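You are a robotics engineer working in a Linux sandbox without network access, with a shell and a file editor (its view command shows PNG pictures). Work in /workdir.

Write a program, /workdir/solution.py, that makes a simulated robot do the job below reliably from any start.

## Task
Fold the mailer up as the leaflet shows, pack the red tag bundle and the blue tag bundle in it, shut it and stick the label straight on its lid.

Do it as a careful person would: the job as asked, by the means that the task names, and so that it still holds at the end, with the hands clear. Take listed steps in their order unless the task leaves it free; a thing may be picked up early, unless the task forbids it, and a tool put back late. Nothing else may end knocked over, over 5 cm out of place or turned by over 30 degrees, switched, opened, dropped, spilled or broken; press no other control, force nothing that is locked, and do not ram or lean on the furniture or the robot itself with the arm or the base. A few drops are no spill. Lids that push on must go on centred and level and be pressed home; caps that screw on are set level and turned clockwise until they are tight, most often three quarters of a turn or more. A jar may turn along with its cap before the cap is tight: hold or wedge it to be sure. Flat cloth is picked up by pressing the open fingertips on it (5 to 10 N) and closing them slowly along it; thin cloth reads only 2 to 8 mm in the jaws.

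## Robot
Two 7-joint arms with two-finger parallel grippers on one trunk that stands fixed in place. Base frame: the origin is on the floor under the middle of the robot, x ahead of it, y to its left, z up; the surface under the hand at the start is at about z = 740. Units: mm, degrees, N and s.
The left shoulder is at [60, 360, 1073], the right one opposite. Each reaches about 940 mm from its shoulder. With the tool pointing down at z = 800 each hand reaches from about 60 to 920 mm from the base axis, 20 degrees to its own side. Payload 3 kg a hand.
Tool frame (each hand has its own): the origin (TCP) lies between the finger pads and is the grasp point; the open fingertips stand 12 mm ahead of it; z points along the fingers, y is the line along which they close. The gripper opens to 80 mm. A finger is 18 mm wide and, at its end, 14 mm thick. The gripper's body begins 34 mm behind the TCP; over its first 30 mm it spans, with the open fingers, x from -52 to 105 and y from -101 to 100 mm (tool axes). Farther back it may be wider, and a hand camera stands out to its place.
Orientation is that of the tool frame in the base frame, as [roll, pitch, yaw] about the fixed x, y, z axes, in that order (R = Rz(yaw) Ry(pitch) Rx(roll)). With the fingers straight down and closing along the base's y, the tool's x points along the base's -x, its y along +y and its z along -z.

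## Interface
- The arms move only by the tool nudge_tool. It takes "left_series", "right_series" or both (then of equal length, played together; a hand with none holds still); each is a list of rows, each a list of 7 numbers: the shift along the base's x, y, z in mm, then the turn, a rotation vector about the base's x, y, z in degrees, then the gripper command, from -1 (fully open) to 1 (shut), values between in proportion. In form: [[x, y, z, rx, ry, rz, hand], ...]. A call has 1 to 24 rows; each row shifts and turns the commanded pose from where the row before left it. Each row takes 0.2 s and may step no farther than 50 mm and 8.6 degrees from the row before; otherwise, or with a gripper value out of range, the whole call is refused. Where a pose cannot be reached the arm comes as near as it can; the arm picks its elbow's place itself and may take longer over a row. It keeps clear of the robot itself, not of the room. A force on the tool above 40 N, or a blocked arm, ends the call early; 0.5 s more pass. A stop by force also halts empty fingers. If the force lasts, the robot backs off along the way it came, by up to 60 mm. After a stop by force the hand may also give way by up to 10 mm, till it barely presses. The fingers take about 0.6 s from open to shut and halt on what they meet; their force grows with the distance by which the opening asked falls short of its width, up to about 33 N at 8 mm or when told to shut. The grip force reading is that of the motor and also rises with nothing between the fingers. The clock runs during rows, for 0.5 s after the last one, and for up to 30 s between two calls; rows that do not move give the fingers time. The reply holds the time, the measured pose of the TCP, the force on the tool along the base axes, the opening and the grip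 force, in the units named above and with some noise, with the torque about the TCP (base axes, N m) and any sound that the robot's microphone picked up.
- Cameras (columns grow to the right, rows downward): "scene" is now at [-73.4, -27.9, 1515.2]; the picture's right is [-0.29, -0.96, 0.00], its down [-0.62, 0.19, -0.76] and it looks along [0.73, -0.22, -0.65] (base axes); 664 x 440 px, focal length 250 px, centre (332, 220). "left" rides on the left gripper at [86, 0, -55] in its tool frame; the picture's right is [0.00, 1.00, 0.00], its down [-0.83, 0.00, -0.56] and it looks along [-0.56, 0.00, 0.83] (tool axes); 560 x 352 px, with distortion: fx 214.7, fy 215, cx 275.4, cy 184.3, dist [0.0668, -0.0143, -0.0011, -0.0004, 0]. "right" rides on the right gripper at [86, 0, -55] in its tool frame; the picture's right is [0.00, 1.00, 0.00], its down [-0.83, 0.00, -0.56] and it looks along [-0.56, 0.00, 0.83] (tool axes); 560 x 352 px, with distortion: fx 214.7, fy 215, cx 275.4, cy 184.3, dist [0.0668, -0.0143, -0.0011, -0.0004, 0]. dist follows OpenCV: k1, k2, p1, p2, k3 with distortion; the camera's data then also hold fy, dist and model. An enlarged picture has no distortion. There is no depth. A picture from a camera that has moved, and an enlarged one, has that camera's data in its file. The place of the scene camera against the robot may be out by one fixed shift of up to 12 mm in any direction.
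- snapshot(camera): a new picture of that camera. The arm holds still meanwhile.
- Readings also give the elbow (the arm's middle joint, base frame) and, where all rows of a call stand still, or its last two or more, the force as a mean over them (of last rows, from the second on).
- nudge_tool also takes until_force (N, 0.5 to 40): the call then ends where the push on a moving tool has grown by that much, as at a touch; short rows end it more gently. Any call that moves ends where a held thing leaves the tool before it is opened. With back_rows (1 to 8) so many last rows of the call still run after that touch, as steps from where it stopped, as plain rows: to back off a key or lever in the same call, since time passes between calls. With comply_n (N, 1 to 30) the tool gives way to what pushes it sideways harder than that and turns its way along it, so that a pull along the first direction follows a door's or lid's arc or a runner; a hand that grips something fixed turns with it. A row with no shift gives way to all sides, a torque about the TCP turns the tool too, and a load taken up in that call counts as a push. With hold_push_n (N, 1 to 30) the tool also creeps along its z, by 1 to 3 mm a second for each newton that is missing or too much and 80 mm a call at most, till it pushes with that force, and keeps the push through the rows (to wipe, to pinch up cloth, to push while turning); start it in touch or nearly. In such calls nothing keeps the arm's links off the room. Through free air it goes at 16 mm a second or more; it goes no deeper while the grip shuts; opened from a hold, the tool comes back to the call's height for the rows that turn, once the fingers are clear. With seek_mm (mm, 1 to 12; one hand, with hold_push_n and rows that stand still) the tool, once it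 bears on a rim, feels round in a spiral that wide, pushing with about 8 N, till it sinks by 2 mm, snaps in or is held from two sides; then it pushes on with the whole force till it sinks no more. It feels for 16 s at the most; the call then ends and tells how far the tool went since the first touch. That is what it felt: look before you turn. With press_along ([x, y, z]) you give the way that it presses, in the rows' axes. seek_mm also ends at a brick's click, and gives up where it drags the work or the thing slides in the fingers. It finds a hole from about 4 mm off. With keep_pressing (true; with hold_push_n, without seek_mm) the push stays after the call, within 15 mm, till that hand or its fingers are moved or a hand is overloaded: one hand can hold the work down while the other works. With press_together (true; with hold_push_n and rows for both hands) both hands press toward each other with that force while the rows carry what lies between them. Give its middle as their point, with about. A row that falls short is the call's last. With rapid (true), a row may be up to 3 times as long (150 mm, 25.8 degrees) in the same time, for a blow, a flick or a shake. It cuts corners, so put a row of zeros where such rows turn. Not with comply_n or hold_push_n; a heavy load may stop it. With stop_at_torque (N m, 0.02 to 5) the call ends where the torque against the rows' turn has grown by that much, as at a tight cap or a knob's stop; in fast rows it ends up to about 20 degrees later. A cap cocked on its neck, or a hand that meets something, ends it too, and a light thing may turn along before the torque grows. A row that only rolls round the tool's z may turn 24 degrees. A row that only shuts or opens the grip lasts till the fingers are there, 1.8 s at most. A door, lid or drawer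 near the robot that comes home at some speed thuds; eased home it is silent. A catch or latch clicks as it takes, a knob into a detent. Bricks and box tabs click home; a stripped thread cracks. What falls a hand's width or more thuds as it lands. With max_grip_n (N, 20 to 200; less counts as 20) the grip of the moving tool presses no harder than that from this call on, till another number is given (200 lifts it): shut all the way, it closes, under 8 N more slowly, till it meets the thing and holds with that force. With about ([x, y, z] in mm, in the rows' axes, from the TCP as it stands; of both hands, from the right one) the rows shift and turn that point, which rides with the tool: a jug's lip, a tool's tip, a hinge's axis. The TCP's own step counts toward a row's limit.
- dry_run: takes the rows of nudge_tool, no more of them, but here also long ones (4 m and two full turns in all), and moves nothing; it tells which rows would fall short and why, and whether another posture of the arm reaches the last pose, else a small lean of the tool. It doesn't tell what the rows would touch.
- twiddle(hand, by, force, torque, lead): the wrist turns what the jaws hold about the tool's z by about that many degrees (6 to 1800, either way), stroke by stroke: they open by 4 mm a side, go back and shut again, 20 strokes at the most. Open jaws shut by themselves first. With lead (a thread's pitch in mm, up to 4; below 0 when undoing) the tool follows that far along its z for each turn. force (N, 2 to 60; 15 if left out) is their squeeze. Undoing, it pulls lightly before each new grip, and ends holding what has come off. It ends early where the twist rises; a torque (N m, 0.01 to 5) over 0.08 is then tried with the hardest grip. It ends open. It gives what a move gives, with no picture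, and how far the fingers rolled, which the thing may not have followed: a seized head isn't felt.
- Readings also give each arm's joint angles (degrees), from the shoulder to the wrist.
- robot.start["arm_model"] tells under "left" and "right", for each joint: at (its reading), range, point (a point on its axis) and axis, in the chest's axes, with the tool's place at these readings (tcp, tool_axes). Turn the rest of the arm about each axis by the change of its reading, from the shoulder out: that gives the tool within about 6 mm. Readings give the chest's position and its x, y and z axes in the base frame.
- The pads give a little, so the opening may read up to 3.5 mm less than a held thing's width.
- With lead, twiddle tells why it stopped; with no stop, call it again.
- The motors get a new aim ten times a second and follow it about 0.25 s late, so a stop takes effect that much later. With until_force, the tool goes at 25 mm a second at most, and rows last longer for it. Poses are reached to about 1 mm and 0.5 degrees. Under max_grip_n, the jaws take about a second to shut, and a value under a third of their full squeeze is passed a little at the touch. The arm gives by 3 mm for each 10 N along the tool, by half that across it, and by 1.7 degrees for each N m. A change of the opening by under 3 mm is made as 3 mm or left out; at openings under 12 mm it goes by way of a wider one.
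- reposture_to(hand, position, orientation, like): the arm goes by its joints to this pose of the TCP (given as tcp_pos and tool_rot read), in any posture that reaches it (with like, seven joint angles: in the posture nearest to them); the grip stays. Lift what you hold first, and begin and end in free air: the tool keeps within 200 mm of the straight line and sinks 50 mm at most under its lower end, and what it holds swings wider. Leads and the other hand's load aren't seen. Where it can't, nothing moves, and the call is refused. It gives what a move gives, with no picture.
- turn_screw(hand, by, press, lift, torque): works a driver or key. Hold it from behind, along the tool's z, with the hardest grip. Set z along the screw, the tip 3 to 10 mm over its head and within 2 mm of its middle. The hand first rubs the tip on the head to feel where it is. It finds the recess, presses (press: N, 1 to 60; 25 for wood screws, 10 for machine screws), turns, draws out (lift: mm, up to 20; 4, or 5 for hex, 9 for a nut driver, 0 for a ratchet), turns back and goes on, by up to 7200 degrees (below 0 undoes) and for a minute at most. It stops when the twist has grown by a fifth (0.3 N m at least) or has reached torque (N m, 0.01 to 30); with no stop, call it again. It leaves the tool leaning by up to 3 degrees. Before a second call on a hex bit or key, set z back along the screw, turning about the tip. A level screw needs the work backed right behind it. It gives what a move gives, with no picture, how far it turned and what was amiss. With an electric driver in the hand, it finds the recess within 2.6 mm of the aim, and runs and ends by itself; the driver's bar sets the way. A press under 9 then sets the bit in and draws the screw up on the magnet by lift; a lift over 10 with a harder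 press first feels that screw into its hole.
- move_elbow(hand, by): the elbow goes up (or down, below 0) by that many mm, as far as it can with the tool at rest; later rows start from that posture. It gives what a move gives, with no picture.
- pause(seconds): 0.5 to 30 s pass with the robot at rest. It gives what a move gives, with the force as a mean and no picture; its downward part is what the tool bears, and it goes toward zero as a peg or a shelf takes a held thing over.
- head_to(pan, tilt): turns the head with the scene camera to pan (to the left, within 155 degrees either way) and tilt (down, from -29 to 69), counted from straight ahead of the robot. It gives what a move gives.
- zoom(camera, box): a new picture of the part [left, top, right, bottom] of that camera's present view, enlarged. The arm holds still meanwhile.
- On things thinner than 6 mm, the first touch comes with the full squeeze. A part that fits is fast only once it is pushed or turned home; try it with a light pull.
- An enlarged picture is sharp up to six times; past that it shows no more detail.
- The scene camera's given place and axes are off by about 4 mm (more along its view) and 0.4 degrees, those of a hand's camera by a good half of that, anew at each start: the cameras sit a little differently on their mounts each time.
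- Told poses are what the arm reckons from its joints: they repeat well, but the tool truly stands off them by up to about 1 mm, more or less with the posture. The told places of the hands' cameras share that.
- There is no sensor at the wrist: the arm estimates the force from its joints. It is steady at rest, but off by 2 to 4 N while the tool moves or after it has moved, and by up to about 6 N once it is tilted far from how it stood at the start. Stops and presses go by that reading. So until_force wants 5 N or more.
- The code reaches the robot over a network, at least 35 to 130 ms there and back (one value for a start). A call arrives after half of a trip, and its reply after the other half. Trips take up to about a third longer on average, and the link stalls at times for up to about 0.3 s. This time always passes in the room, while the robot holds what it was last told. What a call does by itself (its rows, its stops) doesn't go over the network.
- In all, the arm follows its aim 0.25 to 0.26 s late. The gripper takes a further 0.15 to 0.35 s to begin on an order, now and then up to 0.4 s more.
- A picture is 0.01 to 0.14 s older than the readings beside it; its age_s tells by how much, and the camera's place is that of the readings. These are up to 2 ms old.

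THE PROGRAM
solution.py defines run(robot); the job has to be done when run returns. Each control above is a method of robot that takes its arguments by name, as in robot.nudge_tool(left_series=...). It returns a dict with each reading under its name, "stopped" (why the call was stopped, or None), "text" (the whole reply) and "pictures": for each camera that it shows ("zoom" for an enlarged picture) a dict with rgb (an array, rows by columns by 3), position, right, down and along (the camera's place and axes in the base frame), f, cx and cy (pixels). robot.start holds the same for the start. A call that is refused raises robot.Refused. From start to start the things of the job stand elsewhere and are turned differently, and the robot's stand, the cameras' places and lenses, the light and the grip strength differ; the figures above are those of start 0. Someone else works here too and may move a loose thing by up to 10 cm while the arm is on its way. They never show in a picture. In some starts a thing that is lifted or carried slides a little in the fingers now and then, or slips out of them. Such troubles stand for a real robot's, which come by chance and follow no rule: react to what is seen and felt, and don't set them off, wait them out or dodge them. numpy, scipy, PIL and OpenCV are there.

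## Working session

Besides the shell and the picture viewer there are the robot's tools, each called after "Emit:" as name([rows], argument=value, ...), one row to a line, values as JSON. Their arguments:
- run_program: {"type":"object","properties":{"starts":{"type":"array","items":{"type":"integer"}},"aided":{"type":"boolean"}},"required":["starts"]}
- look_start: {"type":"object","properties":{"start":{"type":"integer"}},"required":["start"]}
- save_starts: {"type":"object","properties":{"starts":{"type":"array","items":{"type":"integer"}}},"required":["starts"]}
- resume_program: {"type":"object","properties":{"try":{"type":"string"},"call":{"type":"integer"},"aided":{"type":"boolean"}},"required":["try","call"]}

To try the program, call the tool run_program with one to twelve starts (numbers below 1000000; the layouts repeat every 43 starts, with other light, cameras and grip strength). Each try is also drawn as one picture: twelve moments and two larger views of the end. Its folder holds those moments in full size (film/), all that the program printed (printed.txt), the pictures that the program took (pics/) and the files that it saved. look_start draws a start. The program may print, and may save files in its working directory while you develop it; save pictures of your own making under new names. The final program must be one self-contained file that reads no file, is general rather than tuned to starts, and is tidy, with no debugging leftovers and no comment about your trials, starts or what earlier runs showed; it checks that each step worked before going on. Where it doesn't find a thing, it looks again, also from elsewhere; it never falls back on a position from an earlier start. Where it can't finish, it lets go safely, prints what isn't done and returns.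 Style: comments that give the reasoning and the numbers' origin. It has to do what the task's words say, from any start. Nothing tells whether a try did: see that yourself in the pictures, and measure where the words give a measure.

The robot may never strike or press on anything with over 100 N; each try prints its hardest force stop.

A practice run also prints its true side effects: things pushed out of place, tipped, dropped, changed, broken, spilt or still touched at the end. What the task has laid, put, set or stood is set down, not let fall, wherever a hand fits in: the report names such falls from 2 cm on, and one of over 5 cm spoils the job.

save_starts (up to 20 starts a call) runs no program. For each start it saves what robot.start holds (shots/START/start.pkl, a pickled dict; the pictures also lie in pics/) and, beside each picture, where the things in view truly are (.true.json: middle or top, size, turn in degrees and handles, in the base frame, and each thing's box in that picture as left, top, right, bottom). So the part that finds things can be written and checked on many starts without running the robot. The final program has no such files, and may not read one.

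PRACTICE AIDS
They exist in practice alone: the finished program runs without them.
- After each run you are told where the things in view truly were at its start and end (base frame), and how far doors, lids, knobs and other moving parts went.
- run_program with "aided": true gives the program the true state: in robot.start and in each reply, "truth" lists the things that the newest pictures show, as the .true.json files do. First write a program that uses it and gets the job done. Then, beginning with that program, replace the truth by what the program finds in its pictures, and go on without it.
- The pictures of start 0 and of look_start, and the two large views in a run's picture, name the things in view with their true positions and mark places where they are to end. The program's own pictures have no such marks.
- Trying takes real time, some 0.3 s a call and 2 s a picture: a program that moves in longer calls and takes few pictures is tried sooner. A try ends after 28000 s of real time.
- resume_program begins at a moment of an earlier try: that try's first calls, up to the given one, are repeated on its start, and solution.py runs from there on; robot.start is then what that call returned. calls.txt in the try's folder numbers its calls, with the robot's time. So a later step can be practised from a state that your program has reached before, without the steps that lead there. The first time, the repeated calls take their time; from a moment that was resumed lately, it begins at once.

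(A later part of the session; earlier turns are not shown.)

```bash
cd /workdir; ls; ls dev; cat dev/lib.py
```

```text
__pycache__
dev
pics
runs
shots
solution.py
start0
t.png
t0.png
t1.png
t2.png
tab.py
a1.py
a2.py
card.py
chain.py
e1.py
e2.py
e3.py
e4.py
e5.py
e6.py
e7.py
e8.py
e9.py
fake.py
geo.py
k1.py
k2.py
k3.py
k4.py
k5.py
kin.py
lay.py
lib.py
mk.sh
mont.py
r.py
s1.py
s2.py
s3.py
sim.py
util.py
import numpy as np, cv2, pickle, math
from PIL import Image
from scipy.spatial.transform import Rotation as Rot
np.set_printoptions(precision=1,suppress=True,linewidth=160)
def rot(axis,deg):
    a=np.asarray(axis,float); return Rot.from_rotvec(a/np.linalg.norm(a)*np.radians(deg)).as_matrix()
X,Y,Z=np.eye(3)
def frame(z,x):
    z=np.asarray(z,float); z=z/np.linalg.norm(z); x=np.asarray(x,float); x=x-z*(x@z); x/=np.linalg.norm(x)
    return np.column_stack([x,np.cross(z,x),z])
DOWN=frame(-Z,-X)
def gcmd(w): return float(np.clip(1-w/40,-1,1))
class Abort(SystemExit): pass
class Bot:
    def __init__(s,robot):
        s.r=robot; s.last=robot.start; s.T={}; s.n=0
        s.cmd={h:s.pose(h) for h in('left','right')}
        s.w={h:(0 if s.last[h+'_gripper_width']<8 else s.last[h+'_gripper_width']) for h in('left','right')}
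        s.note(robot.start)
    def note(s,r):
        if 'left_tcp_pos' in r: s.last=r
        for x in r.get('truth',[]): s.T[x['name']]=x
        return r
    def pose(s,h):
        return np.array(s.last[h+'_tcp_pos'],float),Rot.from_euler('xyz',s.last[h+'_tool_rot'],degrees=True).as_matrix()
    def sync(s,hs=('left','right')):
        for h in hs: s.cmd[h]=s.pose(h)
    def force(s,h): return np.array(s.last[h+'_wrist_force'])
    def rows(s,ways,step=40,turn=8):
        hs=list(ways); cur={h:(*s.cmd[h],s.w[h]) for h in hs}; out={h:[] for h in hs}
        for k in range(max(len(v) for v in ways.values())):
            d={}; n=1
            for h in hs:
                t=ways[h][min(k,len(ways[h])-1)]
                p=cur[h][0] if t[0] is None else np.array(t[0],float); R=cur[h][1] if len(t)<2 or t[1] is None else t[1]; w=cur[h][2] if len(t)<3 or t[2] is None else t[2]
                dp=p-cur[h][0]; dr=np.degrees(Rot.from_matrix(R@cur[h][1].T).as_rotvec())
                n=max(n,math.ceil(np.linalg.norm(dp)/step-1e-6),math.ceil(np.linalg.norm(dr)/turn-1e-6)); d[h]=(dp,dr,w); cur[h]=(p,R,w)
            for h in hs: out[h]+=[[*map(float,d[h][0]/n),*map(float,d[h][1]/n),gcmd(d[h][2])]]*n
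        return out,cur
    def move(s,left=None,right=None,step=40,turn=8,quiet=False,**kw):
        ways={h:(v if isinstance(v,list) else [v]) for h,v in(('left',left),('right',right)) if v is not None}
        out,cur=s.rows(ways,step,turn); n=len(next(iter(out.values())))
        for i in range(0,n,24):
            r=s.note(s.r.nudge_tool(**{h+'_series':v[i:i+24] for h,v in out.items()},**kw))
            odd=[l for l in r['text'].split('\n') if not any(l.startswith(a) for a in('time_s','stops so far','left_','right_','chest','head','left joints','right joints'))]
            if odd and not quiet: print('   !',[o[:110 if 'as was asked' in o else 500] for o in odd])
            bad=r['stopped'] or 'out of reach' in r['text']
            if bad: break
        for h in ways:
            s.w[h]=cur[h][2]; s.cmd[h]=cur[h][:2] if not bad else s.pose(h)
        if r['stopped']: s.cmd={h:s.pose(h) for h in s.cmd}
        if bad and 'until_force' not in kw and 'stop_at_torque' not in kw: s.state('ABORT'); s.joints(); raise Abort
        return r
    def state(s,tag='',hs='lr'):
        o=[]
        for h in('left','right'):
            p,R=s.pose(h); M=getattr(s,'M',None) or Fr([0,0],0); f=lambda v,n=0:','.join('%.*f'%(n,x) for x in v)
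            if h[0] in hs: o.append('%s %s e%s F%s w%.1f g%.0f'%(h[0],f(M.inv(p),1),f(M.R.T@(p-s.cmd[h][0]),1),f(M.R.T@s.force(h),1),s.last[h+'_gripper_width'],s.last[h+'_gripper_force']))
        print(tag,' | '.join(o))
    def joints(s,tag=''):
        print(tag,*['%s q%s el%s'%(h[0],np.round(s.last[h+'_joint angles']).astype(int).tolist(),np.round(s.last[h+'_elbow']).astype(int).tolist()) for h in('left','right')])
    def pic(s,name,cam='scene',box=None):
        r=s.r.zoom(camera=cam,box=[int(v) for v in box]) if box is not None else s.r.snapshot(camera=cam)
        s.note(r); s.fresh=r.get('truth',[]); p=r['pictures']['zoom' if box is not None else cam]
        if name:
            Image.fromarray(p['rgb']).save('p_'+name+'.png'); pickle.dump(p,open('p_'+name+'.pkl','wb'))
        return p
class Fr:
    def __init__(s,c,yaw): s.c=np.array([c[0],c[1],740.]); s.R=rot(Z,yaw); s.yaw=yaw
    def __call__(s,x,y,z): return s.c+s.R@np.array([x,y,z],float)
    def d(s,x,y,z=0): return s.R@np.array([x,y,z],float)
    def inv(s,p): return s.R.T@(np.asarray(p)-s.c)
def short(n): return ''.join(w[0] for w in n.split()[1:]).upper()
def angles(b,tag='',cam='scene',name=None,box=None):
    b.pic(name,cam,box)
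    m=[x for x in b.fresh if x['name']=='mailer']
    print(tag,' '.join('%s=%.*f'%(short(x['name']),abs(x['now'])<10,x['now']) for x in sorted(b.fresh,key=lambda x:x['name']) if abs(x.get('now',0))>.6),m and '@%.0f,%.0f,%.0f y%.0f t%.0f'%(*m[0]['centre'],m[0]['yaw'],m[0]['tilt']))
def proj(p,Xw):
    d=np.asarray(Xw,float)-p['position']; z=d@p['along']
    return np.stack([p['cx']+p['f']*(d@p['right'])/z,p['cy']+p['f']*(d@p['down'])/z],-1)
def view(b,name,c,r=220):
    p=b.r.start['pictures']['scene'] if 'scene' in b.r.start.get('pictures',{}) else None
    if p is None:
        if not hasattr(b,'sc'): b.sc=b.pic(None)
        p=b.sc
    u=proj(p,c); k=r*p['f']/np.linalg.norm(c-p['position'])
    angles(b,name,'scene',name,[u[0]-k,u[1]-k*.66,u[0]+k,u[1]+k*.66])
def tool(M,cam,lean=(1,0),deg=0):
    "tool down, camera toward cam (mailer axes), wrist leaning toward lean by deg"
    R=frame(-Z,M.d(*cam))
    return rot(np.cross(Z,M.d(*lean)),deg)@R
TIP=12.4
def cs(a): return np.array([np.cos(np.radians(a)),np.sin(np.radians(a))])
def lin(a,b,step): return np.linspace(a,b,max(1,math.ceil(abs(b-a)/step-1e-6))+1)[1:]
class Flap:
    "crease point c on the table, inward direction u, camera along cam; roll rho>0 leans the wrist inward"
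    def __init__(s,c,u,cam): s.c=np.array(c,float); s.u=u; s.cam=cam; s.ax=np.cross(Z,u)
    def R(s,rho,pitch=0): return rot(s.ax,rho)@rot(np.cross(Z,s.cam),pitch)@frame(-Z,s.cam)
    def pose(s,u,h,rho,w,e=0,t=0,pitch=0):
        "the tool point (e along the closing line inward, t toward the tip) lies at (u,h)"
        Q=rot(s.ax,rho)
        return (s.c+s.u*u+Z*h-Q@(s.u*e-Z*t),s.R(rho,pitch),w)
    def arc(s,r,th,rho,w,e=0,t=0,pitch=0):
        return s.pose(-r*cs(th)[0],1.25+r*cs(th)[1],rho,w,e,t,pitch)
def frame_of(b):
    m=b.T['mailer']; b.M=Fr(m['centre'],m['yaw']); return b.M
def up(t,d): return (t[0]+Z*d,)+tuple(t[1:])
def wrap(a): return (a+180)%360-180
def az(a): return np.array([*cs(a),0])
def hand(cam,lean=0,deg=0):
    "tool down, camera toward azimuth cam, wrist leaning by deg toward azimuth lean"
    return rot(np.cross(Z,az(lean)),deg)@frame(-Z,az(cam))
def reach(h,p,R):
    "distance from the shoulder to the wrist (719 at full stretch)"
    d=np.asarray(p)-207*R[:,2]-np.array([60,360 if h=='left' else -360,1073]); a=d@R[:,2]
    return np.hypot(a,np.sqrt(d@d-a*a)-88)
def posture(b,h,pose,like):
    p,R=pose[:2]
    r=b.note(b.r.reposture_to(hand=h,position=[float(v) for v in p],orientation=[float(v) for v in Rot.from_matrix(R).as_euler('xyz',degrees=True)],like=[float(v) for v in like]))
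    b.sync([h])
    if r['stopped']: print('   ! posture',r['stopped']); raise Abort
def mark(b,tag,cam=None,hs='lr',name=None):
    if type(b.r).__name__=='Fake': return b.r.report(tag)
    if hs: b.state(tag,hs)
    if cam: angles(b,'  ',cam,name)
def wait(b,s): b.note(b.r.pause(seconds=s))
HOME=dict(left=(np.array([470,470,1030.]),hand(180)),right=(np.array([470,-370,1030.]),hand(180)))
QH=dict(left=[-12,-10,0,140,0,50,-12],right=[-12,-10,0,140,0,50,-12])
def home(b,h): posture(b,h,HOME[h],QH[h])
```

```bash
cd /workdir; cat dev/s1.py; cat dev/s2.py; cat dev/s3.py; cat dev/r.py; cat dev/mk.sh
```

```text
def drag(b,goal,depth=2.5):
    RL,RR=hand(90,90,15),hand(270,270,15)
    for k in range(9):
        angles(b,'drag'); M=frame_of(b)
        turn=wrap(goal.yaw-M.yaw); c0=M(0,40,0); d=goal(0,40,0)-c0
        miss=(goal(44,-111,0)-M(44,-111,0))[0]
        if abs(turn)<7 and abs(miss)<7 and abs(d[1])<15: break
        da=np.clip(turn*1.25+8*np.sign(turn)*(abs(turn)>4),-70,70); n=np.linalg.norm(d); c1=c0+d*(1+min(.1*n+4,12)/n); r=105
        def at(s,z):
            c=c0+(c1-c0)*s; d=r*az(90+da*(s-.5))
            return (c+d+Z*z,RL,0),(c-d+Z*z,RR,0)
        def go(l,**kw): b.move(left=[x[0] for x in l],right=[x[1] for x in l],**kw)
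        go([at(0,150)]); go([at(0,23)]*2); b.sync(); go([at(0,16.8-depth)]*2,step=3)
        n=max(np.linalg.norm(c1-c0)+abs(np.radians(da))*r,1)/8
        go([at(s,16.8-depth) for s in lin(0,1,1/n)]); b.state('end')
        go([at(1,25)],step=4); go([at(1,120)])
        b.move(left=(b.cmd['left'][0]+[0,120,30],),right=(b.cmd['right'][0]+[0,-120,30],))
def edge_of(b):
    return {561:437,395:285,576:437,601:485}[round(b.T['mailer']['centre'][0])]
def park(b,xe):
    for n,y in(('red tag bundle',380),('blue tag bundle',490)):
        t=b.T[n]; p=np.array([*t['centre'][:2],740+17.]); a=180+(t['yaw']+90)%180-90-30
        a=a+30 if a+30>100 else a+210
        R=hand(a); q=np.array([xe+52,y,740+17.5]); R2=hand(90)
        b.move(left=[(p+Z*130,R,70),(p,R,70)]); b.move(left=[(p,R,0)]*5,max_grip_n=20); b.state('grip','l')
        b.move(left=[(p+Z*90,),(q+Z*90,R2),(q+Z*10,)]); b.move(left=[(q,),(q,R2,60),(q,),(q,)],step=5); b.move(left=(q+Z*130,),max_grip_n=200)
def run(robot):
    b=Bot(robot); xe=edge_of(b); park(b,xe); drag(b,Fr([min(xe-35,380)+111,94],-90))
XA=50; XB=-50; WALL=90
def front_pinch(G,th,w=0,h=0,beta=0):
    return Flap(G(XA,54-108*cs(beta)[0],h+108*cs(beta)[1]),G.d(0,1),G.d(1,0)).arc(46 if beta>10 else 47,th,th-90,w)
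def places(b,xe):
    b.xe=xe; b.H=Fr([490+(xe-285)*.35,0],-22); b.W=Fr([590,50],-72)
def front_wall(b,M):
    b.M=M; F=Flap(M(XA,54,0),M.d(0,1),M.d(1,0)); L=165; w=46; rho=-27; K=58
    hold=lambda z,y=88:(M(-48,y,z),tool(M,(0,-1),(0,1),35),80)
    hook=lambda th,out=0:F.arc(L+out,th,rho,w,-w/2,TIP-15)
    posture(b,'left',hold(200,140),[-22,56,50,105,-25,72,30]); posture(b,'right',up(hook(-1,out=25),170),[15,40,40,133,-105,40,52]); mark(b,'above',hs='')
    b.move(right=[hook(-1,out=25)]*2,left=[hold(26)]*2); b.sync()
    b.move(right=[hook(-1)]*2,left=[hold(13)]*2,step=6); mark(b,'held')
    b.move(right=[hook(t) for t in lin(-1,K,3)]); mark(b,'kink','right')
    pin=lambda beta,w=0:front_pinch(M,90+rho,w,beta=beta)
    b.move(right=[pin(K-2,20),pin(K-2),pin(K-2),pin(K-2)]); mark(b,'pinch','right'); wait(b,3)
    b.move(right=[pin(t) for t in lin(K-2,30,5)])
    b.move(left=[hold(40,98),hold(200,140),(HOME['left'][0],)]); mark(b,'let go',hs='')
    G=Fr([max(M.c[0],b.xe+110),M.c[1]],M.yaw); b.M=G
    b.move(right=[front_pinch(G,70,beta=30)]+[front_pinch(G,70,beta=t) for t in lin(30,3,5)]+[front_pinch(G,70,beta=t) for t in lin(3,0,.75)],step=15); mark(b,'down','right','r')
    b.move(right=[front_pinch(G,t) for t in lin(70,126,5)]); mark(b,'126','right','r')
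    b.move(right=[front_pinch(G,t) for t in lin(126,80,6)]); mark(b,'80','right','r')
    b.M=H=b.H; b.move(right=[front_pinch(Fr(G.c+(H.c-G.c)*t,G.yaw+(H.yaw-G.yaw)*t),80,h=1) for t in lin(0,1,.08)],step=20); mark(b,'turned','right','r')
def front_over(b,G,top=152):
    b.M=G
    def tip(t,x=-20,w=30,r=42):
        return Flap(G(x,-54,0),G.d(0,1),G.d(1,0)).pose(-r*cs(t)[0]-1.25*cs(t)[1],1.25+r*cs(t)[1]-1.25*cs(t)[0],0,w,-w/2,TIP)
    b.move(right=[front_pinch(G,75)]+[front_pinch(G,75,30)]*3+[tip(62,XA),tip(62)]); mark(b,'tip','right')
    b.move(right=[tip(t) for t in [*lin(62,125,6),*lin(125,top,3)]]); mark(b,'top','right'); wait(b,4)
    b.move(right=[tip(t) for t in lin(top,72,7)]+[front_pinch(G,86,30)]); mark(b,'sprung','right')
    b.move(right=[front_pinch(G,86)]*4); mark(b,'pinch','right')
def tuck_pinch(G,th,w=0,h=0,back=0,lag=0,s=1,pitch=25):
    F=Flap(G(s*XB,54,h),G.d(0,-1),G.d(-s,0))
    e=162*np.array([-cs(th)[0],cs(th)[1]])+(40+back)*np.array([-cs(th-lag)[0],cs(th-lag)[1]])
    return F.pose(e[0],e[1]+1.25,th-lag-90,w,pitch=pitch)
def back_wall(b,t0=24,top=149):
    b.M=G=b.H; W=b.W
    tp=lambda *a,**k:tuck_pinch(*a,pitch=6,**k)
    posture(b,'left',up(tp(G,t0,80,back=60,lag=-15),120),[10,40,0,110,60,90,-60]); mark(b,'ready','left',name='c0')
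    b.move(left=[tp(G,t0,80,back=60,lag=-10),tp(G,t0,80,lag=-10)]); b.move(left=[tp(G,t0,0,lag=-10)]*4); mark(b,'pinch')
    if b.last['left_gripper_width']<2: raise Abort
    front_over(b,G)
    b.move(left=[tp(G,t,h=-1,lag=np.interp(t,[t0,36],[-10,0])) for t in lin(t0,55,4)]); mark(b,'55','left')
    way=[(Fr(G.c+(W.c-G.c)*t*t,G.yaw+(W.yaw-G.yaw)*t),55+35*t) for t in lin(0,1,.07)]; b.M=W
    b.move(left=[tp(F,t) for F,t in way],right=[front_pinch(F,86,h=1) for F,t in way],step=20); mark(b,'carried','right'); wait(b,2)
    b.move(left=[tp(W,83,h=-1),tp(W,76,h=-2,lag=-7)]); mark(b,'eased','right')
    p,R,_=front_pinch(W,86)
    b.move(right=[(p,R,0)]+[(p,R,40)]*3+[(p-R[:,2]*45,)]); mark(b,'free','right')
    flap=lambda z:(W(180,0,z),tool(W,(1,0),(1,0),0),56)
    b.move(right=[flap(100),flap(24)]); b.sync(['right']); b.move(right=[flap(12)]*2,step=4); mark(b,'flap','right')
    at=lambda t:tp(W,t,h=0,lag=np.interp(t,[76,90,100,top],[-7,0,0,14]))
    b.move(left=[at(t) for t in lin(76,top,5)]); mark(b,'over','right'); wait(b,4)
    b.move(left=[at(t) for t in lin(top,WALL,5)]); mark(b,'back','right')
    b.move(left=[tp(W,WALL,30)]*3+[holder(W,1,30)]); mark(b,'loose','right')
    b.move(left=[holder(W,1)]*4+[holder(W,1,h=-1)]); mark(b,'held','right')
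    b.move(right=[flap(30),flap(150)]); mark(b,'flap off','right',hs='')
def holder(G,s,w=0,h=0): return tuck_pinch(G,90.5,w,h,lag=-3.5,s=s)
def ear(G,s,back,wall,th,r,h,w,e=0,t=0,yaw=None,pitch=0,cam=1):
    "the tool point (e along the closing line toward the ear's outer side, t toward the tip) lies r from the hinge and h up it"
    k=1 if back else -1
    v=G.d(0,k*cs(wall)[0],cs(wall)[1]); n=G.d(0,-k*cs(wall)[1],cs(wall)[0]); x=G.d(s,0)
    along=lambda a:x*cs(a)[0]+n*cs(a)[1]
    yaw=th if yaw is None else yaw
    R=frame(-v*cs(pitch)[0]-along(yaw)*cs(pitch)[1],cam*along(yaw))
    c=G(85*s,54*k,1.25)+v*h+along(th)*r
    return c-along(yaw-90)*e-R[:,2]*t,R,w
def back_ear(W,s,th):
    f=lambda a,v:np.interp(th,a,v); w=f([0,20,60,90,130],[80,62,72,72,28])
    return ear(W,s,True,88,th,f([0,90,130],[42,43,42]),f([0,20,45],[24,32,36]),w,e=w/2-f([90,130],[1.25,7]),t=8,yaw=np.clip(th,0,90),pitch=f([0,20,45,60,90,130],[34,37,27,20,19,22]))
def ears(b,s,F=87):
    W=b.M=b.W; h='right' if s>0 else 'left'; go=lambda l,**k:b.move(**{h:l},**k)
    push=lambda th:back_ear(W,s,th)
    p,R,w=push(-18); out=(p+W.d(60*s,0,45),R,w)
    posture(b,h,up(out,120),[10,45,20,110,-30,70,-40]); go([out,push(-18)]); b.sync([h]); mark(b,'behind',h)
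    go([push(t) for t in lin(-18,128,6)]); mark(b,'back ear',h); wait(b,4)
    go([push(t) for t in lin(128,70,10)]+[(push(70)[0]+W.d(10*s,-30,90),)]); mark(b,'out',h,h[0])
    pin=lambda th,w=0,hh=38:ear(W,s,False,F+3,th,35,hh,w,cam=-1)
    go([pin(0,76,120),pin(0,76)]); go([pin(0)]*4); mark(b,'pinch',h,h[0])
    go([pin(t) for t in lin(0,134,7)]); mark(b,'front ear',h); wait(b,4)
    go([pin(t) for t in lin(134,80,7)]+[pin(82,30)]*3+[pin(82,30,110)]); mark(b,'ears',h)
def side(b,s):
    W=b.M=b.W; h,o=('right','left')[::s]; go=lambda l,**k:b.move(**{h:l},**k); hold=lambda l,**k:b.move(**{o:l},**k)
    F=Flap(W(88.3*s,0,0),W.d(-s,0),W.d(0,-1))
    hook=lambda u,z,w=60:F.pose(u,z,-35,w,-w/2,TIP-13)
    posture(b,h,up(hook(-150,21),170),[5,40,10,110,-10,50,-10]); mark(b,'over',hs='')
    def tilt(a):
        p,R,w=holder(W,s,h=-.5); Q=rot(W.d(0,-s),a); c=W(-88*s,0,0); return c+Q@(p-c),Q@R,w
    b.move(**{h:[hook(-150,21)],o:[tilt(6)]}); mark(b,'lifted',h)
    go([hook(-121,21),hook(-120,36)],step=6); mark(b,'hooked',h,h[0])
    hold([tilt(a) for a in lin(6,0,1.5)]+[holder(W,s,h=-1)]); mark(b,'lowered',h)
    def lift(t):
        w=np.interp(t,[25,50],[60,24]); return F.arc(120,t,-35,w,-w/2,TIP-13,pitch=np.interp(t,[30,70],[0,10]))
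    go([lift(t) for t in lin(18,82,4)]); mark(b,'raised',h); wait(b,3)
    go([lift(t) for t in lin(82,42,8)]); p,R,_=lift(38); go([(p,R,50),(p-R[:,2]*30,),]); mark(b,'sprung',h,h[0])
def roll(b,s):
    W=b.M=b.W; h,o=('right','left')[::s]; go=lambda l,**k:b.move(**{h:l},**k); w=50
    F=Flap(W(88.3*s,-8,0),W.d(-s,0),W.d(0,-1)); back=w/2+14
    def push(t,out=0):
        return F.pose(-104*cs(t)[0]-1.25*cs(t)[1]-np.interp(t,[35,75],[14,0])-out,1.25+104*cs(t)[1],-30,w,back,TIP,pitch=8)
    def over(a):
        d=np.interp(a,[0,90],[47,58]); return F.pose(d*cs(a)[1]-1.25*cs(a)[0],58.25+d*cs(a)[0]+1.25*cs(a)[1],np.interp(a,[0,80],[-30,0]),w,back,TIP,pitch=np.interp(a,[40,90],[8,4]))
    go([up(push(38,35),70),push(38,35)]); b.sync([h]); mark(b,'behind',h,h[0])
    go([push(t) for t in lin(34,90,5)]); mark(b,'upright',h,name='r0')
    go([over(a) for a in lin(0,45,7)]); mark(b,'45',h,name='r1')
    go([over(a) for a in lin(45,90,7)]); mark(b,'90',h,name='r2')
    dn=lambda z,w=w,x=-5:F.pose(x,z,0,w,-w/2,TIP,pitch=4)
    go([dn(42),dn(42,w,-3),dn(24,w,-3)],step=4); mark(b,'down',h,name='r3')
    go([dn(20,38,-2)]*2+[dn(18,26,-2)]*2); mark(b,'26',h,h[0],name='r4')
    if b.last[h+'_gripper_width']>30: raise Abort
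    go([dn(18,14,-2)]*2); mark(b,'14',h,h[0]); go([dn(18,0,3)]*4); mark(b,'shut',h,name='r5')
    for z in(15,12): go([dn(z,0,3)]*2); mark(b,'z',h,h[0])
    go([dn(16,30,-10)]*3+[dn(90,30,-10)]); mark(b,'off',h,name='r6')
def run(robot):
    b=Bot(robot); places(b,437); W=b.M=b.W; s=1; h='right'; b.w['right']=13
    F=Flap(W(88.3*s,-8,0),W.d(-s,0),W.d(0,-1)); go=lambda l,**k:b.move(right=l,**k)
    dn=lambda z,w:F.pose(3.4,z,0,w,0,TIP,pitch=0)
    for z in(16,13,10,7,4,2,0):
        go([dn(z,13)]*3); mark(b,'z%d'%z,h,h[0])
        if b.force(h)[2]>29: break
    go([dn(z,0)]*6); mark(b,'shut',h,h[0],name='r5'); wait(b,2); mark(b,'shut',h,h[0])
    b.sync([h]); p,R=b.cmd[h]; go([(p,R,30)]*3+[dn(90,30)]); mark(b,'off',h,h[0],name='r6')
#!/bin/bash
cd /workdir; cat "$@" > solution.py; python3 -m py_compile solution.py
```

```bash
cd /workdir; cat dev/card.py; cat dev/sim.py; cat dev/fake.py; cat dev/mont.py; ls runs | tail -8; cat runs/070_start9/printed.txt | tail -40
```

```text
"""Card model (mailer axes, table at z=0) and its clearance from a hand."""
def RT(axis,p,deg):
    T=np.eye(4); T[:3,:3]=rot(axis,deg); T[:3,3]=np.array(p)-T[:3,:3]@np.array(p,float); return T
def rect(x0,x1,y0,y1): return [(x0,y0),(x1,y0),(x1,y1),(x0,y1)]
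EAR=[(85,57.5),(131.5,57.5),(135.5,61),(135.5,94),(111,108),(85,109.5)]
WING=[(77,114),(88,116),(100,125),(110,138),(125.5,158),(125.5,192),(78,209)]
_c={}
def fill(poly,step=3):
    k=tuple(map(tuple,poly))
    if k not in _c:
        P=np.array(poly,np.float32); lo,hi=P.min(0),P.max(0)
        g=[(x,y) for x in np.arange(lo[0],hi[0],step) for y in np.arange(lo[1],hi[1],step) if cv2.pointPolygonTest(P,(float(x),float(y)),False)>0]
        for a,b in zip(P,np.roll(P,1,0)): g+=[tuple(a+(b-a)*t) for t in np.linspace(0,1,int(np.linalg.norm(b-a)/1.5)+2)]
        _c[k]=np.c_[g,np.full(len(g),1.25),np.ones(len(g))]
    return _c[k]
def card(T0=np.eye(4),**a):
    g=lambda k:a.get(k,0); h=1.25; out={}
    def add(n,poly,T): out[n]=(fill(poly)@T.T)[:,:3]
    add('base',rect(-88,88,-54,54),T0)
    F=T0@RT(-X,(0,-54,h),g('F')); B=T0@RT(X,(0,54,h),g('B')); L=B@RT(X,(0,111,h),g('L')); K=L@RT(X,(0,215.6,h),g('T'))
    add('F',rect(-85,85,-111,-54),F); add('B',rect(-85,85,54,111),B); add('L',rect(-77.5,77.5,111,215.6),L)
    add('T',[(-72.5,215.6),(72.5,215.6),(72.5,252),(58,267),(-58,267),(-72.5,252)],K)
    for s,n in((1,'r'),(-1,'l')):
        m=lambda P,sy=1:[(s*x,sy*y) for x,y in P]; H=lambda x,k:RT(-s*Y,(s*x,0,h),g(k+n))
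        add('fe'+n,m(EAR,-1),F@H(85,'fe')); add('be'+n,m(EAR),B@H(85,'be')); add('w'+n,m(WING),L@H(77,'w'))
        O=T0@H(88.3,'o'); P=O@H(145.3,'t'); I=P@H(152,'i')
        add('o'+n,m(rect(88.3,145.3,-55.7,55.7)),O); add('t'+n,m(rect(145.3,152,-52,52)),P); add('i'+n,m(rect(152,209,-52,52)),I)
    return out
def boxd(Q,lo,hi):
    d=np.maximum(np.array(lo)-Q,Q-np.array(hi)); return np.linalg.norm(np.maximum(d,0),axis=1)+np.minimum(d.max(1),0)
BOX=dict(body=((-31,-102,-110),(31,102,-34)),box=((-52,-25,-88),(-30,25,-45)),cam=((31,-18,-85),(110,18,-50)),wrist=((-50,-50,-260),(50,50,-110)))
def clear(pose,C,M=None,lim=8):
    "the parts of the hand within lim of a panel or of the table"
    p,R,w=pose[:3]
    if M is not None: p,R=M.inv(p),M.R.T@R
    out=[]
    for n,P in C.items():
        Q=(P-p)@R
        for k,(lo,hi) in BOX.items(): out.append((boxd(Q,lo,hi).min()-1.25,k+'/'+n))
        for s in(1,-1):
            U=Q.copy(); U[:,1]=s*U[:,1]-w/2; th=14+12*(12.4-np.clip(U[:,2],-34,12.4))/46.4
            d=np.c_[abs(U[:,0])-9,np.maximum(-U[:,1],U[:,1]-th),np.maximum(U[:,2]-12.4,-34-U[:,2])]
            out.append(((np.linalg.norm(np.maximum(d,0),axis=1)+np.minimum(d.max(1),0)).min()-1.25,'f%+d/'%s+n))
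    for k,(lo,hi) in dict(BOX,f=((-9,-w/2-14,-34),(9,w/2+14,12.4))).items():
        out.append((p[2]+np.minimum(R[2]*lo,R[2]*hi).sum(),k+'/table'))
    return ' '.join('%s=%.0f'%(n,d) for d,n in sorted(out) if d<lim)
import sys
for f in('lib','fake','card','s2','s3'):
    try: exec(open(f'/workdir/dev/{f}.py').read())
    except FileNotFoundError: pass
for xe in map(int,sys.argv[1].split(',')):
    print('== xe',xe); b=Bot(Fake()); b.move(left=(np.array([500,330,900]),hand(90,90,15)),right=(np.array([500,-130,900]),hand(270,270,15))); b.r.reset()
    places(b,xe); M=Fr([min(xe-35,380)+111,94],-90); exec(sys.argv[2])
"""Kinematic stand-in for the robot and clearance models, for offline design."""
import sys; sys.path.insert(0,'/workdir/dev')
from util import start
import numpy as np, math
from scipy.spatial.transform import Rotation as Rot
exec(open('/workdir/dev/kin.py').read())
ST=start(9); ARM={h:Arm(ST['arm_model'][h]) for h in('left','right')}
def spheres(h,q,w):
    p,R,P,A=ARM[h].fk(q); x,y,z=R.T; out=[]
    def seg(a,b,r,name):
        n=max(2,int(np.linalg.norm(b-a)/22)+1)
        out.extend((*(a+(b-a)*t),r,name) for t in np.linspace(0,1,n))
    seg(P[1]-[0,0,333],P[1],75,0); seg(P[1],P[2],68,1); seg(P[3]-A[3]*55,P[3]+A[3]*55,60,2); seg(P[4]-A[4]*384*np.sign(A[4]@(P[4]-P[3])),P[4],62,3)
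    seg(P[4]-A[5]*50,P[4]+A[5]*50,52,4); seg(p-z*245,p-z*135,52,5)
    seg(p-z*68-y*72,p-z*68+y*72,38,6); seg(p-z*66-x*25,p-z*66+x*88,27,7)
    for s in(1,-1): seg(p+z*3+s*y*(w/2+7),p-z*30+s*y*(w/2+12),11,8)
    return np.array(out)
PART='base upper elbow fore wrist flange hand cam finger'.split()
def gap(ql,wl,qr,wr):
    a,b=spheres('left',ql,wl),spheres('right',qr,wr)
    d=np.linalg.norm(a[:,None,:3]-b[None,:,:3],axis=2)-a[:,3,None]-b[None,:,3]; i,j=np.unravel_index(d.argmin(),d.shape)
    return d.min(),PART[int(a[i,4])]+'/'+PART[int(b[j,4])]
def margin(h,q):
    lim=ARM[h].lim; m=np.minimum(q-lim[:,0],lim[:,1]-q); m=np.r_[m,abs(q[5])+5]; return m.min(),m.argmin()+1
import os; VERB=os.environ.get('V')
class Refused(Exception): pass
class Fake:
    Refused=Refused
    def __init__(s,q=None):
        s.q={h:np.array(q[h] if q else ST[h+'_joint angles'],float) for h in ARM}; s.w={h:80. for h in ARM}; s.reset()
        s.start=dict(s.reply(),arm_model=ST['arm_model'],pictures={})
    def reset(s): s.log=dict(gap=(999,''),left=(999,0),right=(999,0),err=0,low=999,wall=999)
    def watch(s):
        L=s.log; L['gap']=min(L['gap'],gap(s.q['left'],s.w['left'],s.q['right'],s.w['right']))
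        for h in ARM:
            L[h]=min(L[h],margin(h,s.q[h])); c=spheres(h,s.q[h],s.w[h]); L['wall']=min(L['wall'],(c[:,1]-c[:,3]).min()+570); c=c[(c[:,4]>0)&(c[:,4]<6)]; L['low']=min(L['low'],(c[:,2]-c[:,3]).min()-740)
    def report(s,tag):
        L=s.log; print('%-10s gap %4.0f %-13s L %3.0f@%d R %3.0f@%d low %3.0f wall %3.0f e%.0f'%(tag,*L['gap'],*L['left'],*L['right'],L['low'],L['wall'],L['err']),*[str(s.q[h].round().astype(int).tolist()).replace(' ','') for h in ARM if VERB]) if VERB or L['gap'][0]<60 or min(L['left'][0],L['right'][0])<20 or L['wall']<20 or L['err']>1 or L['low']<15 else 0; s.reset()
    def reply(s):
        r=dict(stopped=None,text='time_s',truth=[])
        for h in ARM:
            p,R,P,_=ARM[h].fk(s.q[h]); r.update({h+'_tcp_pos':p,h+'_tool_rot':Rot.from_matrix(R).as_euler('xyz',degrees=True),h+'_wrist_force':np.zeros(3),h+'_torque':np.zeros(3),h+'_gripper_width':max(s.w[h],2.8),h+'_gripper_force':0,h+'_joint angles':s.q[h].copy(),h+'_elbow':P[3]})
        return r
    def nudge_tool(s,left_series=None,right_series=None,**kw):
        rows={h:v for h,v in(('left',left_series),('right',right_series)) if v}; cur={h:ARM[h].fk(s.q[h])[:2] for h in rows}
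        for k in range(len(next(iter(rows.values())))):
            for h,v in rows.items():
                r=np.array(v[k]); cur[h]=(cur[h][0]+r[:3],Rot.from_rotvec(np.radians(r[3:6])).as_matrix()@cur[h][1]); s.w[h]=40*(1-r[6])
                if abs(r[:6]).max()>0: s.q[h],e=ARM[h].ik(s.q[h],*cur[h]); s.log['err']=max(s.log['err'],e)
            s.watch()
        return s.reply()
    def reposture_to(s,hand,position,orientation,like=None):
        q0=s.q[hand]; like=np.array(like if like is not None else q0,float)
        q,e=ARM[hand].ik(like,np.array(position),Rot.from_euler('xyz',orientation,degrees=True).as_matrix(),pull=like,n=150); s.log['err']=max(s.log['err'],e)
        for t in np.linspace(0,1,8): s.q[hand]=q0+(q-q0)*t; s.watch()
        return s.reply()
    def pause(s,**k): return s.reply()
    def head_to(s,**k): return s.reply()
import sys,glob,os
from PIL import Image,ImageDraw
# mont.py run cols scale names...
run=sorted(glob.glob(f'/workdir/runs/{sys.argv[1]}*'))[-1]; cols=int(sys.argv[2]); sc=float(sys.argv[3])
names=sys.argv[4:]
fs=[]
for n in names: fs+=sorted(glob.glob(f'{run}/p_{n}.png'))
ims=[Image.open(f) for f in fs]
w=int(max(i.width for i in ims)*sc); h=int(max(i.height for i in ims)*sc)
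W=Image.new('RGB',(w*cols,h*((len(ims)+cols-1)//cols)))
for k,(i,f) in enumerate(zip(ims,fs)):
    i=i.resize((int(i.width*sc),int(i.height*sc)),Image.LANCZOS); ImageDraw.Draw(i).text((4,2),os.path.basename(f)[2:-4],fill=(255,255,0)); W.paste(i,(w*(k%cols),h*(k//cols)))
W.save('/workdir/t.png')
066_start9
067_start9
068_start9
069_start9
070_start9
071_start9
072_start9
073_start9
lifted l -70.2,49.6,208.3 e1.2,-0.2,2.8 F1.5,0.4,8.3 w2.8 g40 | r 212.4,0.4,37.3 e-1.0,0.4,-0.4 F-1.5,0.9,1.6 w59.8 g0
   BW=89 FW=85 LBE=-1.0 L=4.3 RBE=74 RFE=77 RLW=-1.3 TF=0.9 @592,52,752 y-72 t5
hooked r 183.4,-0.2,52.6 e0.0,-0.2,-0.1 F0.4,1.3,0.8 w59.8 g1
   BW=89 FW=85 LBE=-1.0 L=4.3 RBE=74 RFE=77 RLW=-1.3 ROW=1.1 TF=0.9 @592,53,752 y-72 t5
lowered l -50.1,50.9,204.5 e-0.1,1.1,2.4 F-4.6,0.8,6.1 w2.8 g40 | r 183.7,-0.1,52.6 e0.3,-0.1,-0.1 F2.1,0.5,1.5 w60.0 g1
   BW=89 FW=85 LBE=-1.0 L=4.2 RBE=74 RFE=77 RIW=4.8 RLW=-1.3 ROW=8.8 RWT=5.4 @594,53,742 y-72 t0
raised l -49.3,50.4,203.3 e0.7,0.6,1.2 F-1.6,0.7,4.6 w2.8 g40 | r 94.5,-0.0,126.6 e-0.3,-0.0,0.1 F1.7,2.1,-0.7 w23.8 g1
   BW=88 FW=80 LBE=-1.0 L=6.0 RBE=88 RFE=87 RIW=6.5 RLW=-1.3 ROW=81 RWT=7.2 @593,51,742 y-72 t0
sprung r 182.9,-1.0,111.0 e0.0,0.1,-0.0 F-0.2,-0.3,-0.2 w49.7 g0
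   BW=88 FW=80 LBE=-1.0 L=5.5 RBE=83 RFE=77 RIW=1.4 RLW=-1.3 ROW=41 RWT=1.4 @593,50,742 y-72 t0
behind r 258.9,-8.0,56.4 e0.0,0.0,0.0 F0.1,0.1,0.9 w49.7 g0
   BW=88 FW=80 LBE=-1.0 L=5.2 RBE=84 RFE=77 RIW=1.4 RLW=-1.3 ROW=40 RWT=1.4 @594,51,742 y-72 t0
upright l -49.9,49.9,202.9 e0.1,0.1,0.8 F-0.1,0.4,3.8 w2.8 g40 | r 129.1,-8.0,96.0 e-0.5,0.0,-0.5 F2.3,-0.0,1.4 w49.6 g0
   BW=89 FW=78 LBE=-1.0 L=4.9 RBE=89 RFE=89 RIW=3.4 RLW=-1.3 ROW=88 RWT=4.3 @593,51,742 y-72 t0
45 l -50.7,50.2,202.9 e-0.7,0.4,0.8 F-2.7,-0.5,4.6 w2.8 g41 | r 93.0,-7.5,100.0 e0.2,0.5,0.5 F4.8,1.9,0.5 w49.4 g0
   BW=89 FW=78 LBE=-1.0 L=4.9 RBE=90 RFE=91 RIW=13 RLW=-1.3 ROW=90 RWT=34 @594,52,742 y-72 t0
90 l -50.4,50.0,202.9 e-0.4,0.2,0.8 F-1.8,-0.5,4.8 w2.8 g40 | r 69.4,-8.1,71.9 e0.1,-0.1,0.0 F0.8,-0.2,2.4 w49.6 g0
   BW=89 FW=79 LBE=-1.0 L=4.7 RBE=90 RFE=96 RIW=26 RLW=-1.3 ROW=90 RWT=68 @594,52,741 y-72 t0
down l -50.0,49.8,203.0 e0.0,-0.0,0.9 F0.2,-0.9,5.6 w2.8 g40 | r 66.0,-8.2,36.6 e-0.3,-0.2,0.2 F-0.1,1.5,2.6 w49.8 g1
   BW=89 FW=80 LFE=-5.9 L=4.5 RBE=90 RFE=94 RIW=63 RLW=-1.3 ROW=90 RWT=70 @594,51,742 y-72 t0
26 r 78.0,-7.8,30.6 e0.7,0.2,0.2 F3.8,0.3,3.9 w23.6 g2
   BW=90 FW=80 LBE=-1.0 L=4.5 RBE=90 RFE=92 RIW=96 RLW=-1.3 ROW=90 RWT=66 @595,52,742 y-72 t0
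   ! ['stopped in row 2 (right hand): the held thing left the tool; the commanded pose is now the measured one']
ABORT l -50.4,49.7,203.0 e0.0,0.0,0.0 F-0.4,0.9,1.0 w2.8 g40 | r 83.5,-8.0,30.0 e0.0,0.0,0.0 F1.9,-1.5,0.4 w13.0 g4
 l q[21, 15, 2, 124, 38, 26, -82] el[210, 300, 1357] r q[25, 41, 6, 108, -10, 28, 20] el[301, -238, 1257]
```

```bash
cd /workdir; ls runs/070_start9 runs/073_start9; tail -30 runs/070_start9/calls.txt | cut -c1-150; python3 - <<E
import json
d=json.load(open('shots/9/pics/000_scene.true.json')) if __import__('os').path.exists('shots/9/pics/000_scene.true.json') else None
print(json.dumps(d)[:5000])
E
```

```text
runs/070_start9:
calls.txt
film
film.png
p_r0.pkl
p_r0.png
p_r1.pkl
p_r1.png
p_r2.pkl
p_r2.png
p_r3.pkl
p_r3.png
p_r4.pkl
p_r4.png
pics
printed.txt
solution.py

runs/073_start9:
calls.txt
film
film.png
p_r5.pkl
p_r5.png
p_r6.pkl
p_r6.png
pics
printed.txt
solution.py
91 182.5 s snapshot
92 187.2 s pause
93 190.4 s nudge_tool
94 190.6 s snapshot
95 193.1 s reposture_to
96 194.8 s nudge_tool
97 194.9 s snapshot
98 197.2 s nudge_tool
99 197.3 s snapshot
100 199.0 s nudge_tool
101 199.1 s snapshot
102 203.0 s nudge_tool
103 203.1 s snapshot
104 206.8 s pause
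105 208.9 s nudge_tool
106 210.1 s nudge_tool
107 210.2 s snapshot
108 211.7 s nudge_tool
109 211.8 s snapshot
110 214.9 s nudge_tool
111 215.0 s snapshot
112 217.2 s nudge_tool
113 217.3 s snapshot
114 219.5 s nudge_tool
115 219.6 s snapshot
116 222.6 s nudge_tool
117 222.7 s snapshot
118 224.8 s nudge_tool
119 224.9 s snapshot
120 226.8 s nudge_tool
{"time_s": 0.0, "things": [{"name": "mailer", "centre": [561.0, -145.0, 741.0], "size": [176.0, 108.0, 3.0], "yaw": -88.0, "tilt": 0, "foot_top_z": [740.0, 743.0], "box": [335, 223, 391, 251]}, {"name": "red tag bundle", "centre": [630.0, 182.0, 748.0], "size": [92.0, 39.0, 17.0], "yaw": -117.0, "tilt": 0, "foot_top_z": [740.0, 757.0], "box": [253, 216, 282, 233]}, {"name": "mailer inside", "top": [565.0, -145.0, 743.0], "size": [132.0, 81.0], "yaw": -88.0}, {"name": "blue tag bundle", "centre": [755.0, 134.0, 748.0], "size": [92.0, 39.0, 17.0], "yaw": -159.0, "tilt": 0, "foot_top_z": [740.0, 757.0], "box": [275, 190, 292, 211]}, {"name": "label", "centre": [728.0, -439.0, 815.0], "size": [60.0, 85.0, 0.0], "yaw": -119.0, "tilt": 0, "foot_top_z": [814.0, 816.0], "box": [425, 176, 446, 194]}, {"name": "mailer right back ear", "centre": [646.0, -251.0, 741.0], "handles": [[642.0, -270.0, 741.0]], "moves": "turns", "axis": [-1.0, -0.03, 0.0], "pivot": [647.0, -228.0, 741.0], "now": 0.0, "shut_open": [90.0, 0.0], "box": [380, 212, 396, 223]}, {"name": "mailer right wall top", "centre": [566.0, -294.0, 741.0], "moves": "turns", "axis": [-1.0, -0.03, 0.0], "pivot": [566.0, -291.0, 741.0], "now": 0.0, "shut_open": [90.0, 0.0], "box": [400, 222, 409, 245]}, {"name": "mailer right inner wall", "centre": [567.0, -326.0, 741.0], "handles": [[567.0, -346.0, 741.0]], "moves": "turns", "axis": [-1.0, -0.03, 0.0], "pivot": [566.0, -298.0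, 741.0], "now": 0.0, "shut_open": [90.0, 0.0], "box": [401, 222, 425, 245]}, {"name": "mailer right outer wall", "centre": [565.0, -262.0, 741.0], "moves": "turns", "axis": [-1.0, -0.03, 0.0], "pivot": [564.0, -234.0, 741.0], "now": -0.0, "shut_open": [90.0, 0.0], "box": [384, 221, 408, 247]}, {"name": "mailer right lid wing", "centre": [728.0, -238.0, 741.0], "handles": [[740.0, -257.0, 741.0]], "moves": "turns", "axis": [-1.0, -0.03, 0.0], "pivot": [725.0, -217.0, 741.0], "now": 0.0, "shut_open": [90.0, 0.0], "box": [372, 194, 387, 212]}, {"name": "mailer right front ear", "centre": [483.0, -257.0, 741.0], "handles": [[488.0, -275.0, 741.0]], "moves": "turns", "axis": [-1.0, -0.03, 0.0], "pivot": [481.0, -233.0, 741.0], "now": -0.0, "shut_open": [90.0, 0.0], "box": [390, 246, 407, 260]}, {"name": "mailer back wall", "centre": [644.0, -143.0, 741.0], "moves": "turns", "axis": [0.03, -1.0, 0.0], "pivot": [615.0, -144.0, 741.0], "now": -0.0, "shut_open": [90.0, 0.0], "box": [334, 212, 383, 226]}, {"name": "label feeder", "centre": [764.0, -458.0, 777.0], "size": [120.0, 118.0, 75.0], "yaw": -119.0, "tilt": 0, "foot_top_z": [740.0, 815.0], "box": [416, 167, 457, 206]}, {"name": "mailer lid", "centre": [724.0, -140.0, 741.0], "moves": "turns", "axis": [0.03, -1.0, 0.0], "pivot": [672.0, -142.0, 741.0], "now": -0.0, "shut_open": [90.0, 0.0], "box": [333, 193, 377, 215]}, {"name": "mailer left inner wall", "centre": [555.0, 35.0, 741.0], "handles": [[555.0, 55.0, 741.0]], "moves": "turns", "axis": [1.0, 0.03, 0.0], "pivot": [556.0, 7.0, 741.0], "now": 0.0, "shut_open": [90.0, 0.0], "box": [300, 228, 319, 252]}, {"name": "mailer front wall", "centre": [479.0, -148.0, 741.0], "moves": "turns", "axis": [-0.03, 1.0, 0.0], "pivot": [507.0, -147.0, 741.0], "now": 0.0, "shut_open":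 [90.0, 0.0], "box": [339, 247, 394, 265]}]}
```

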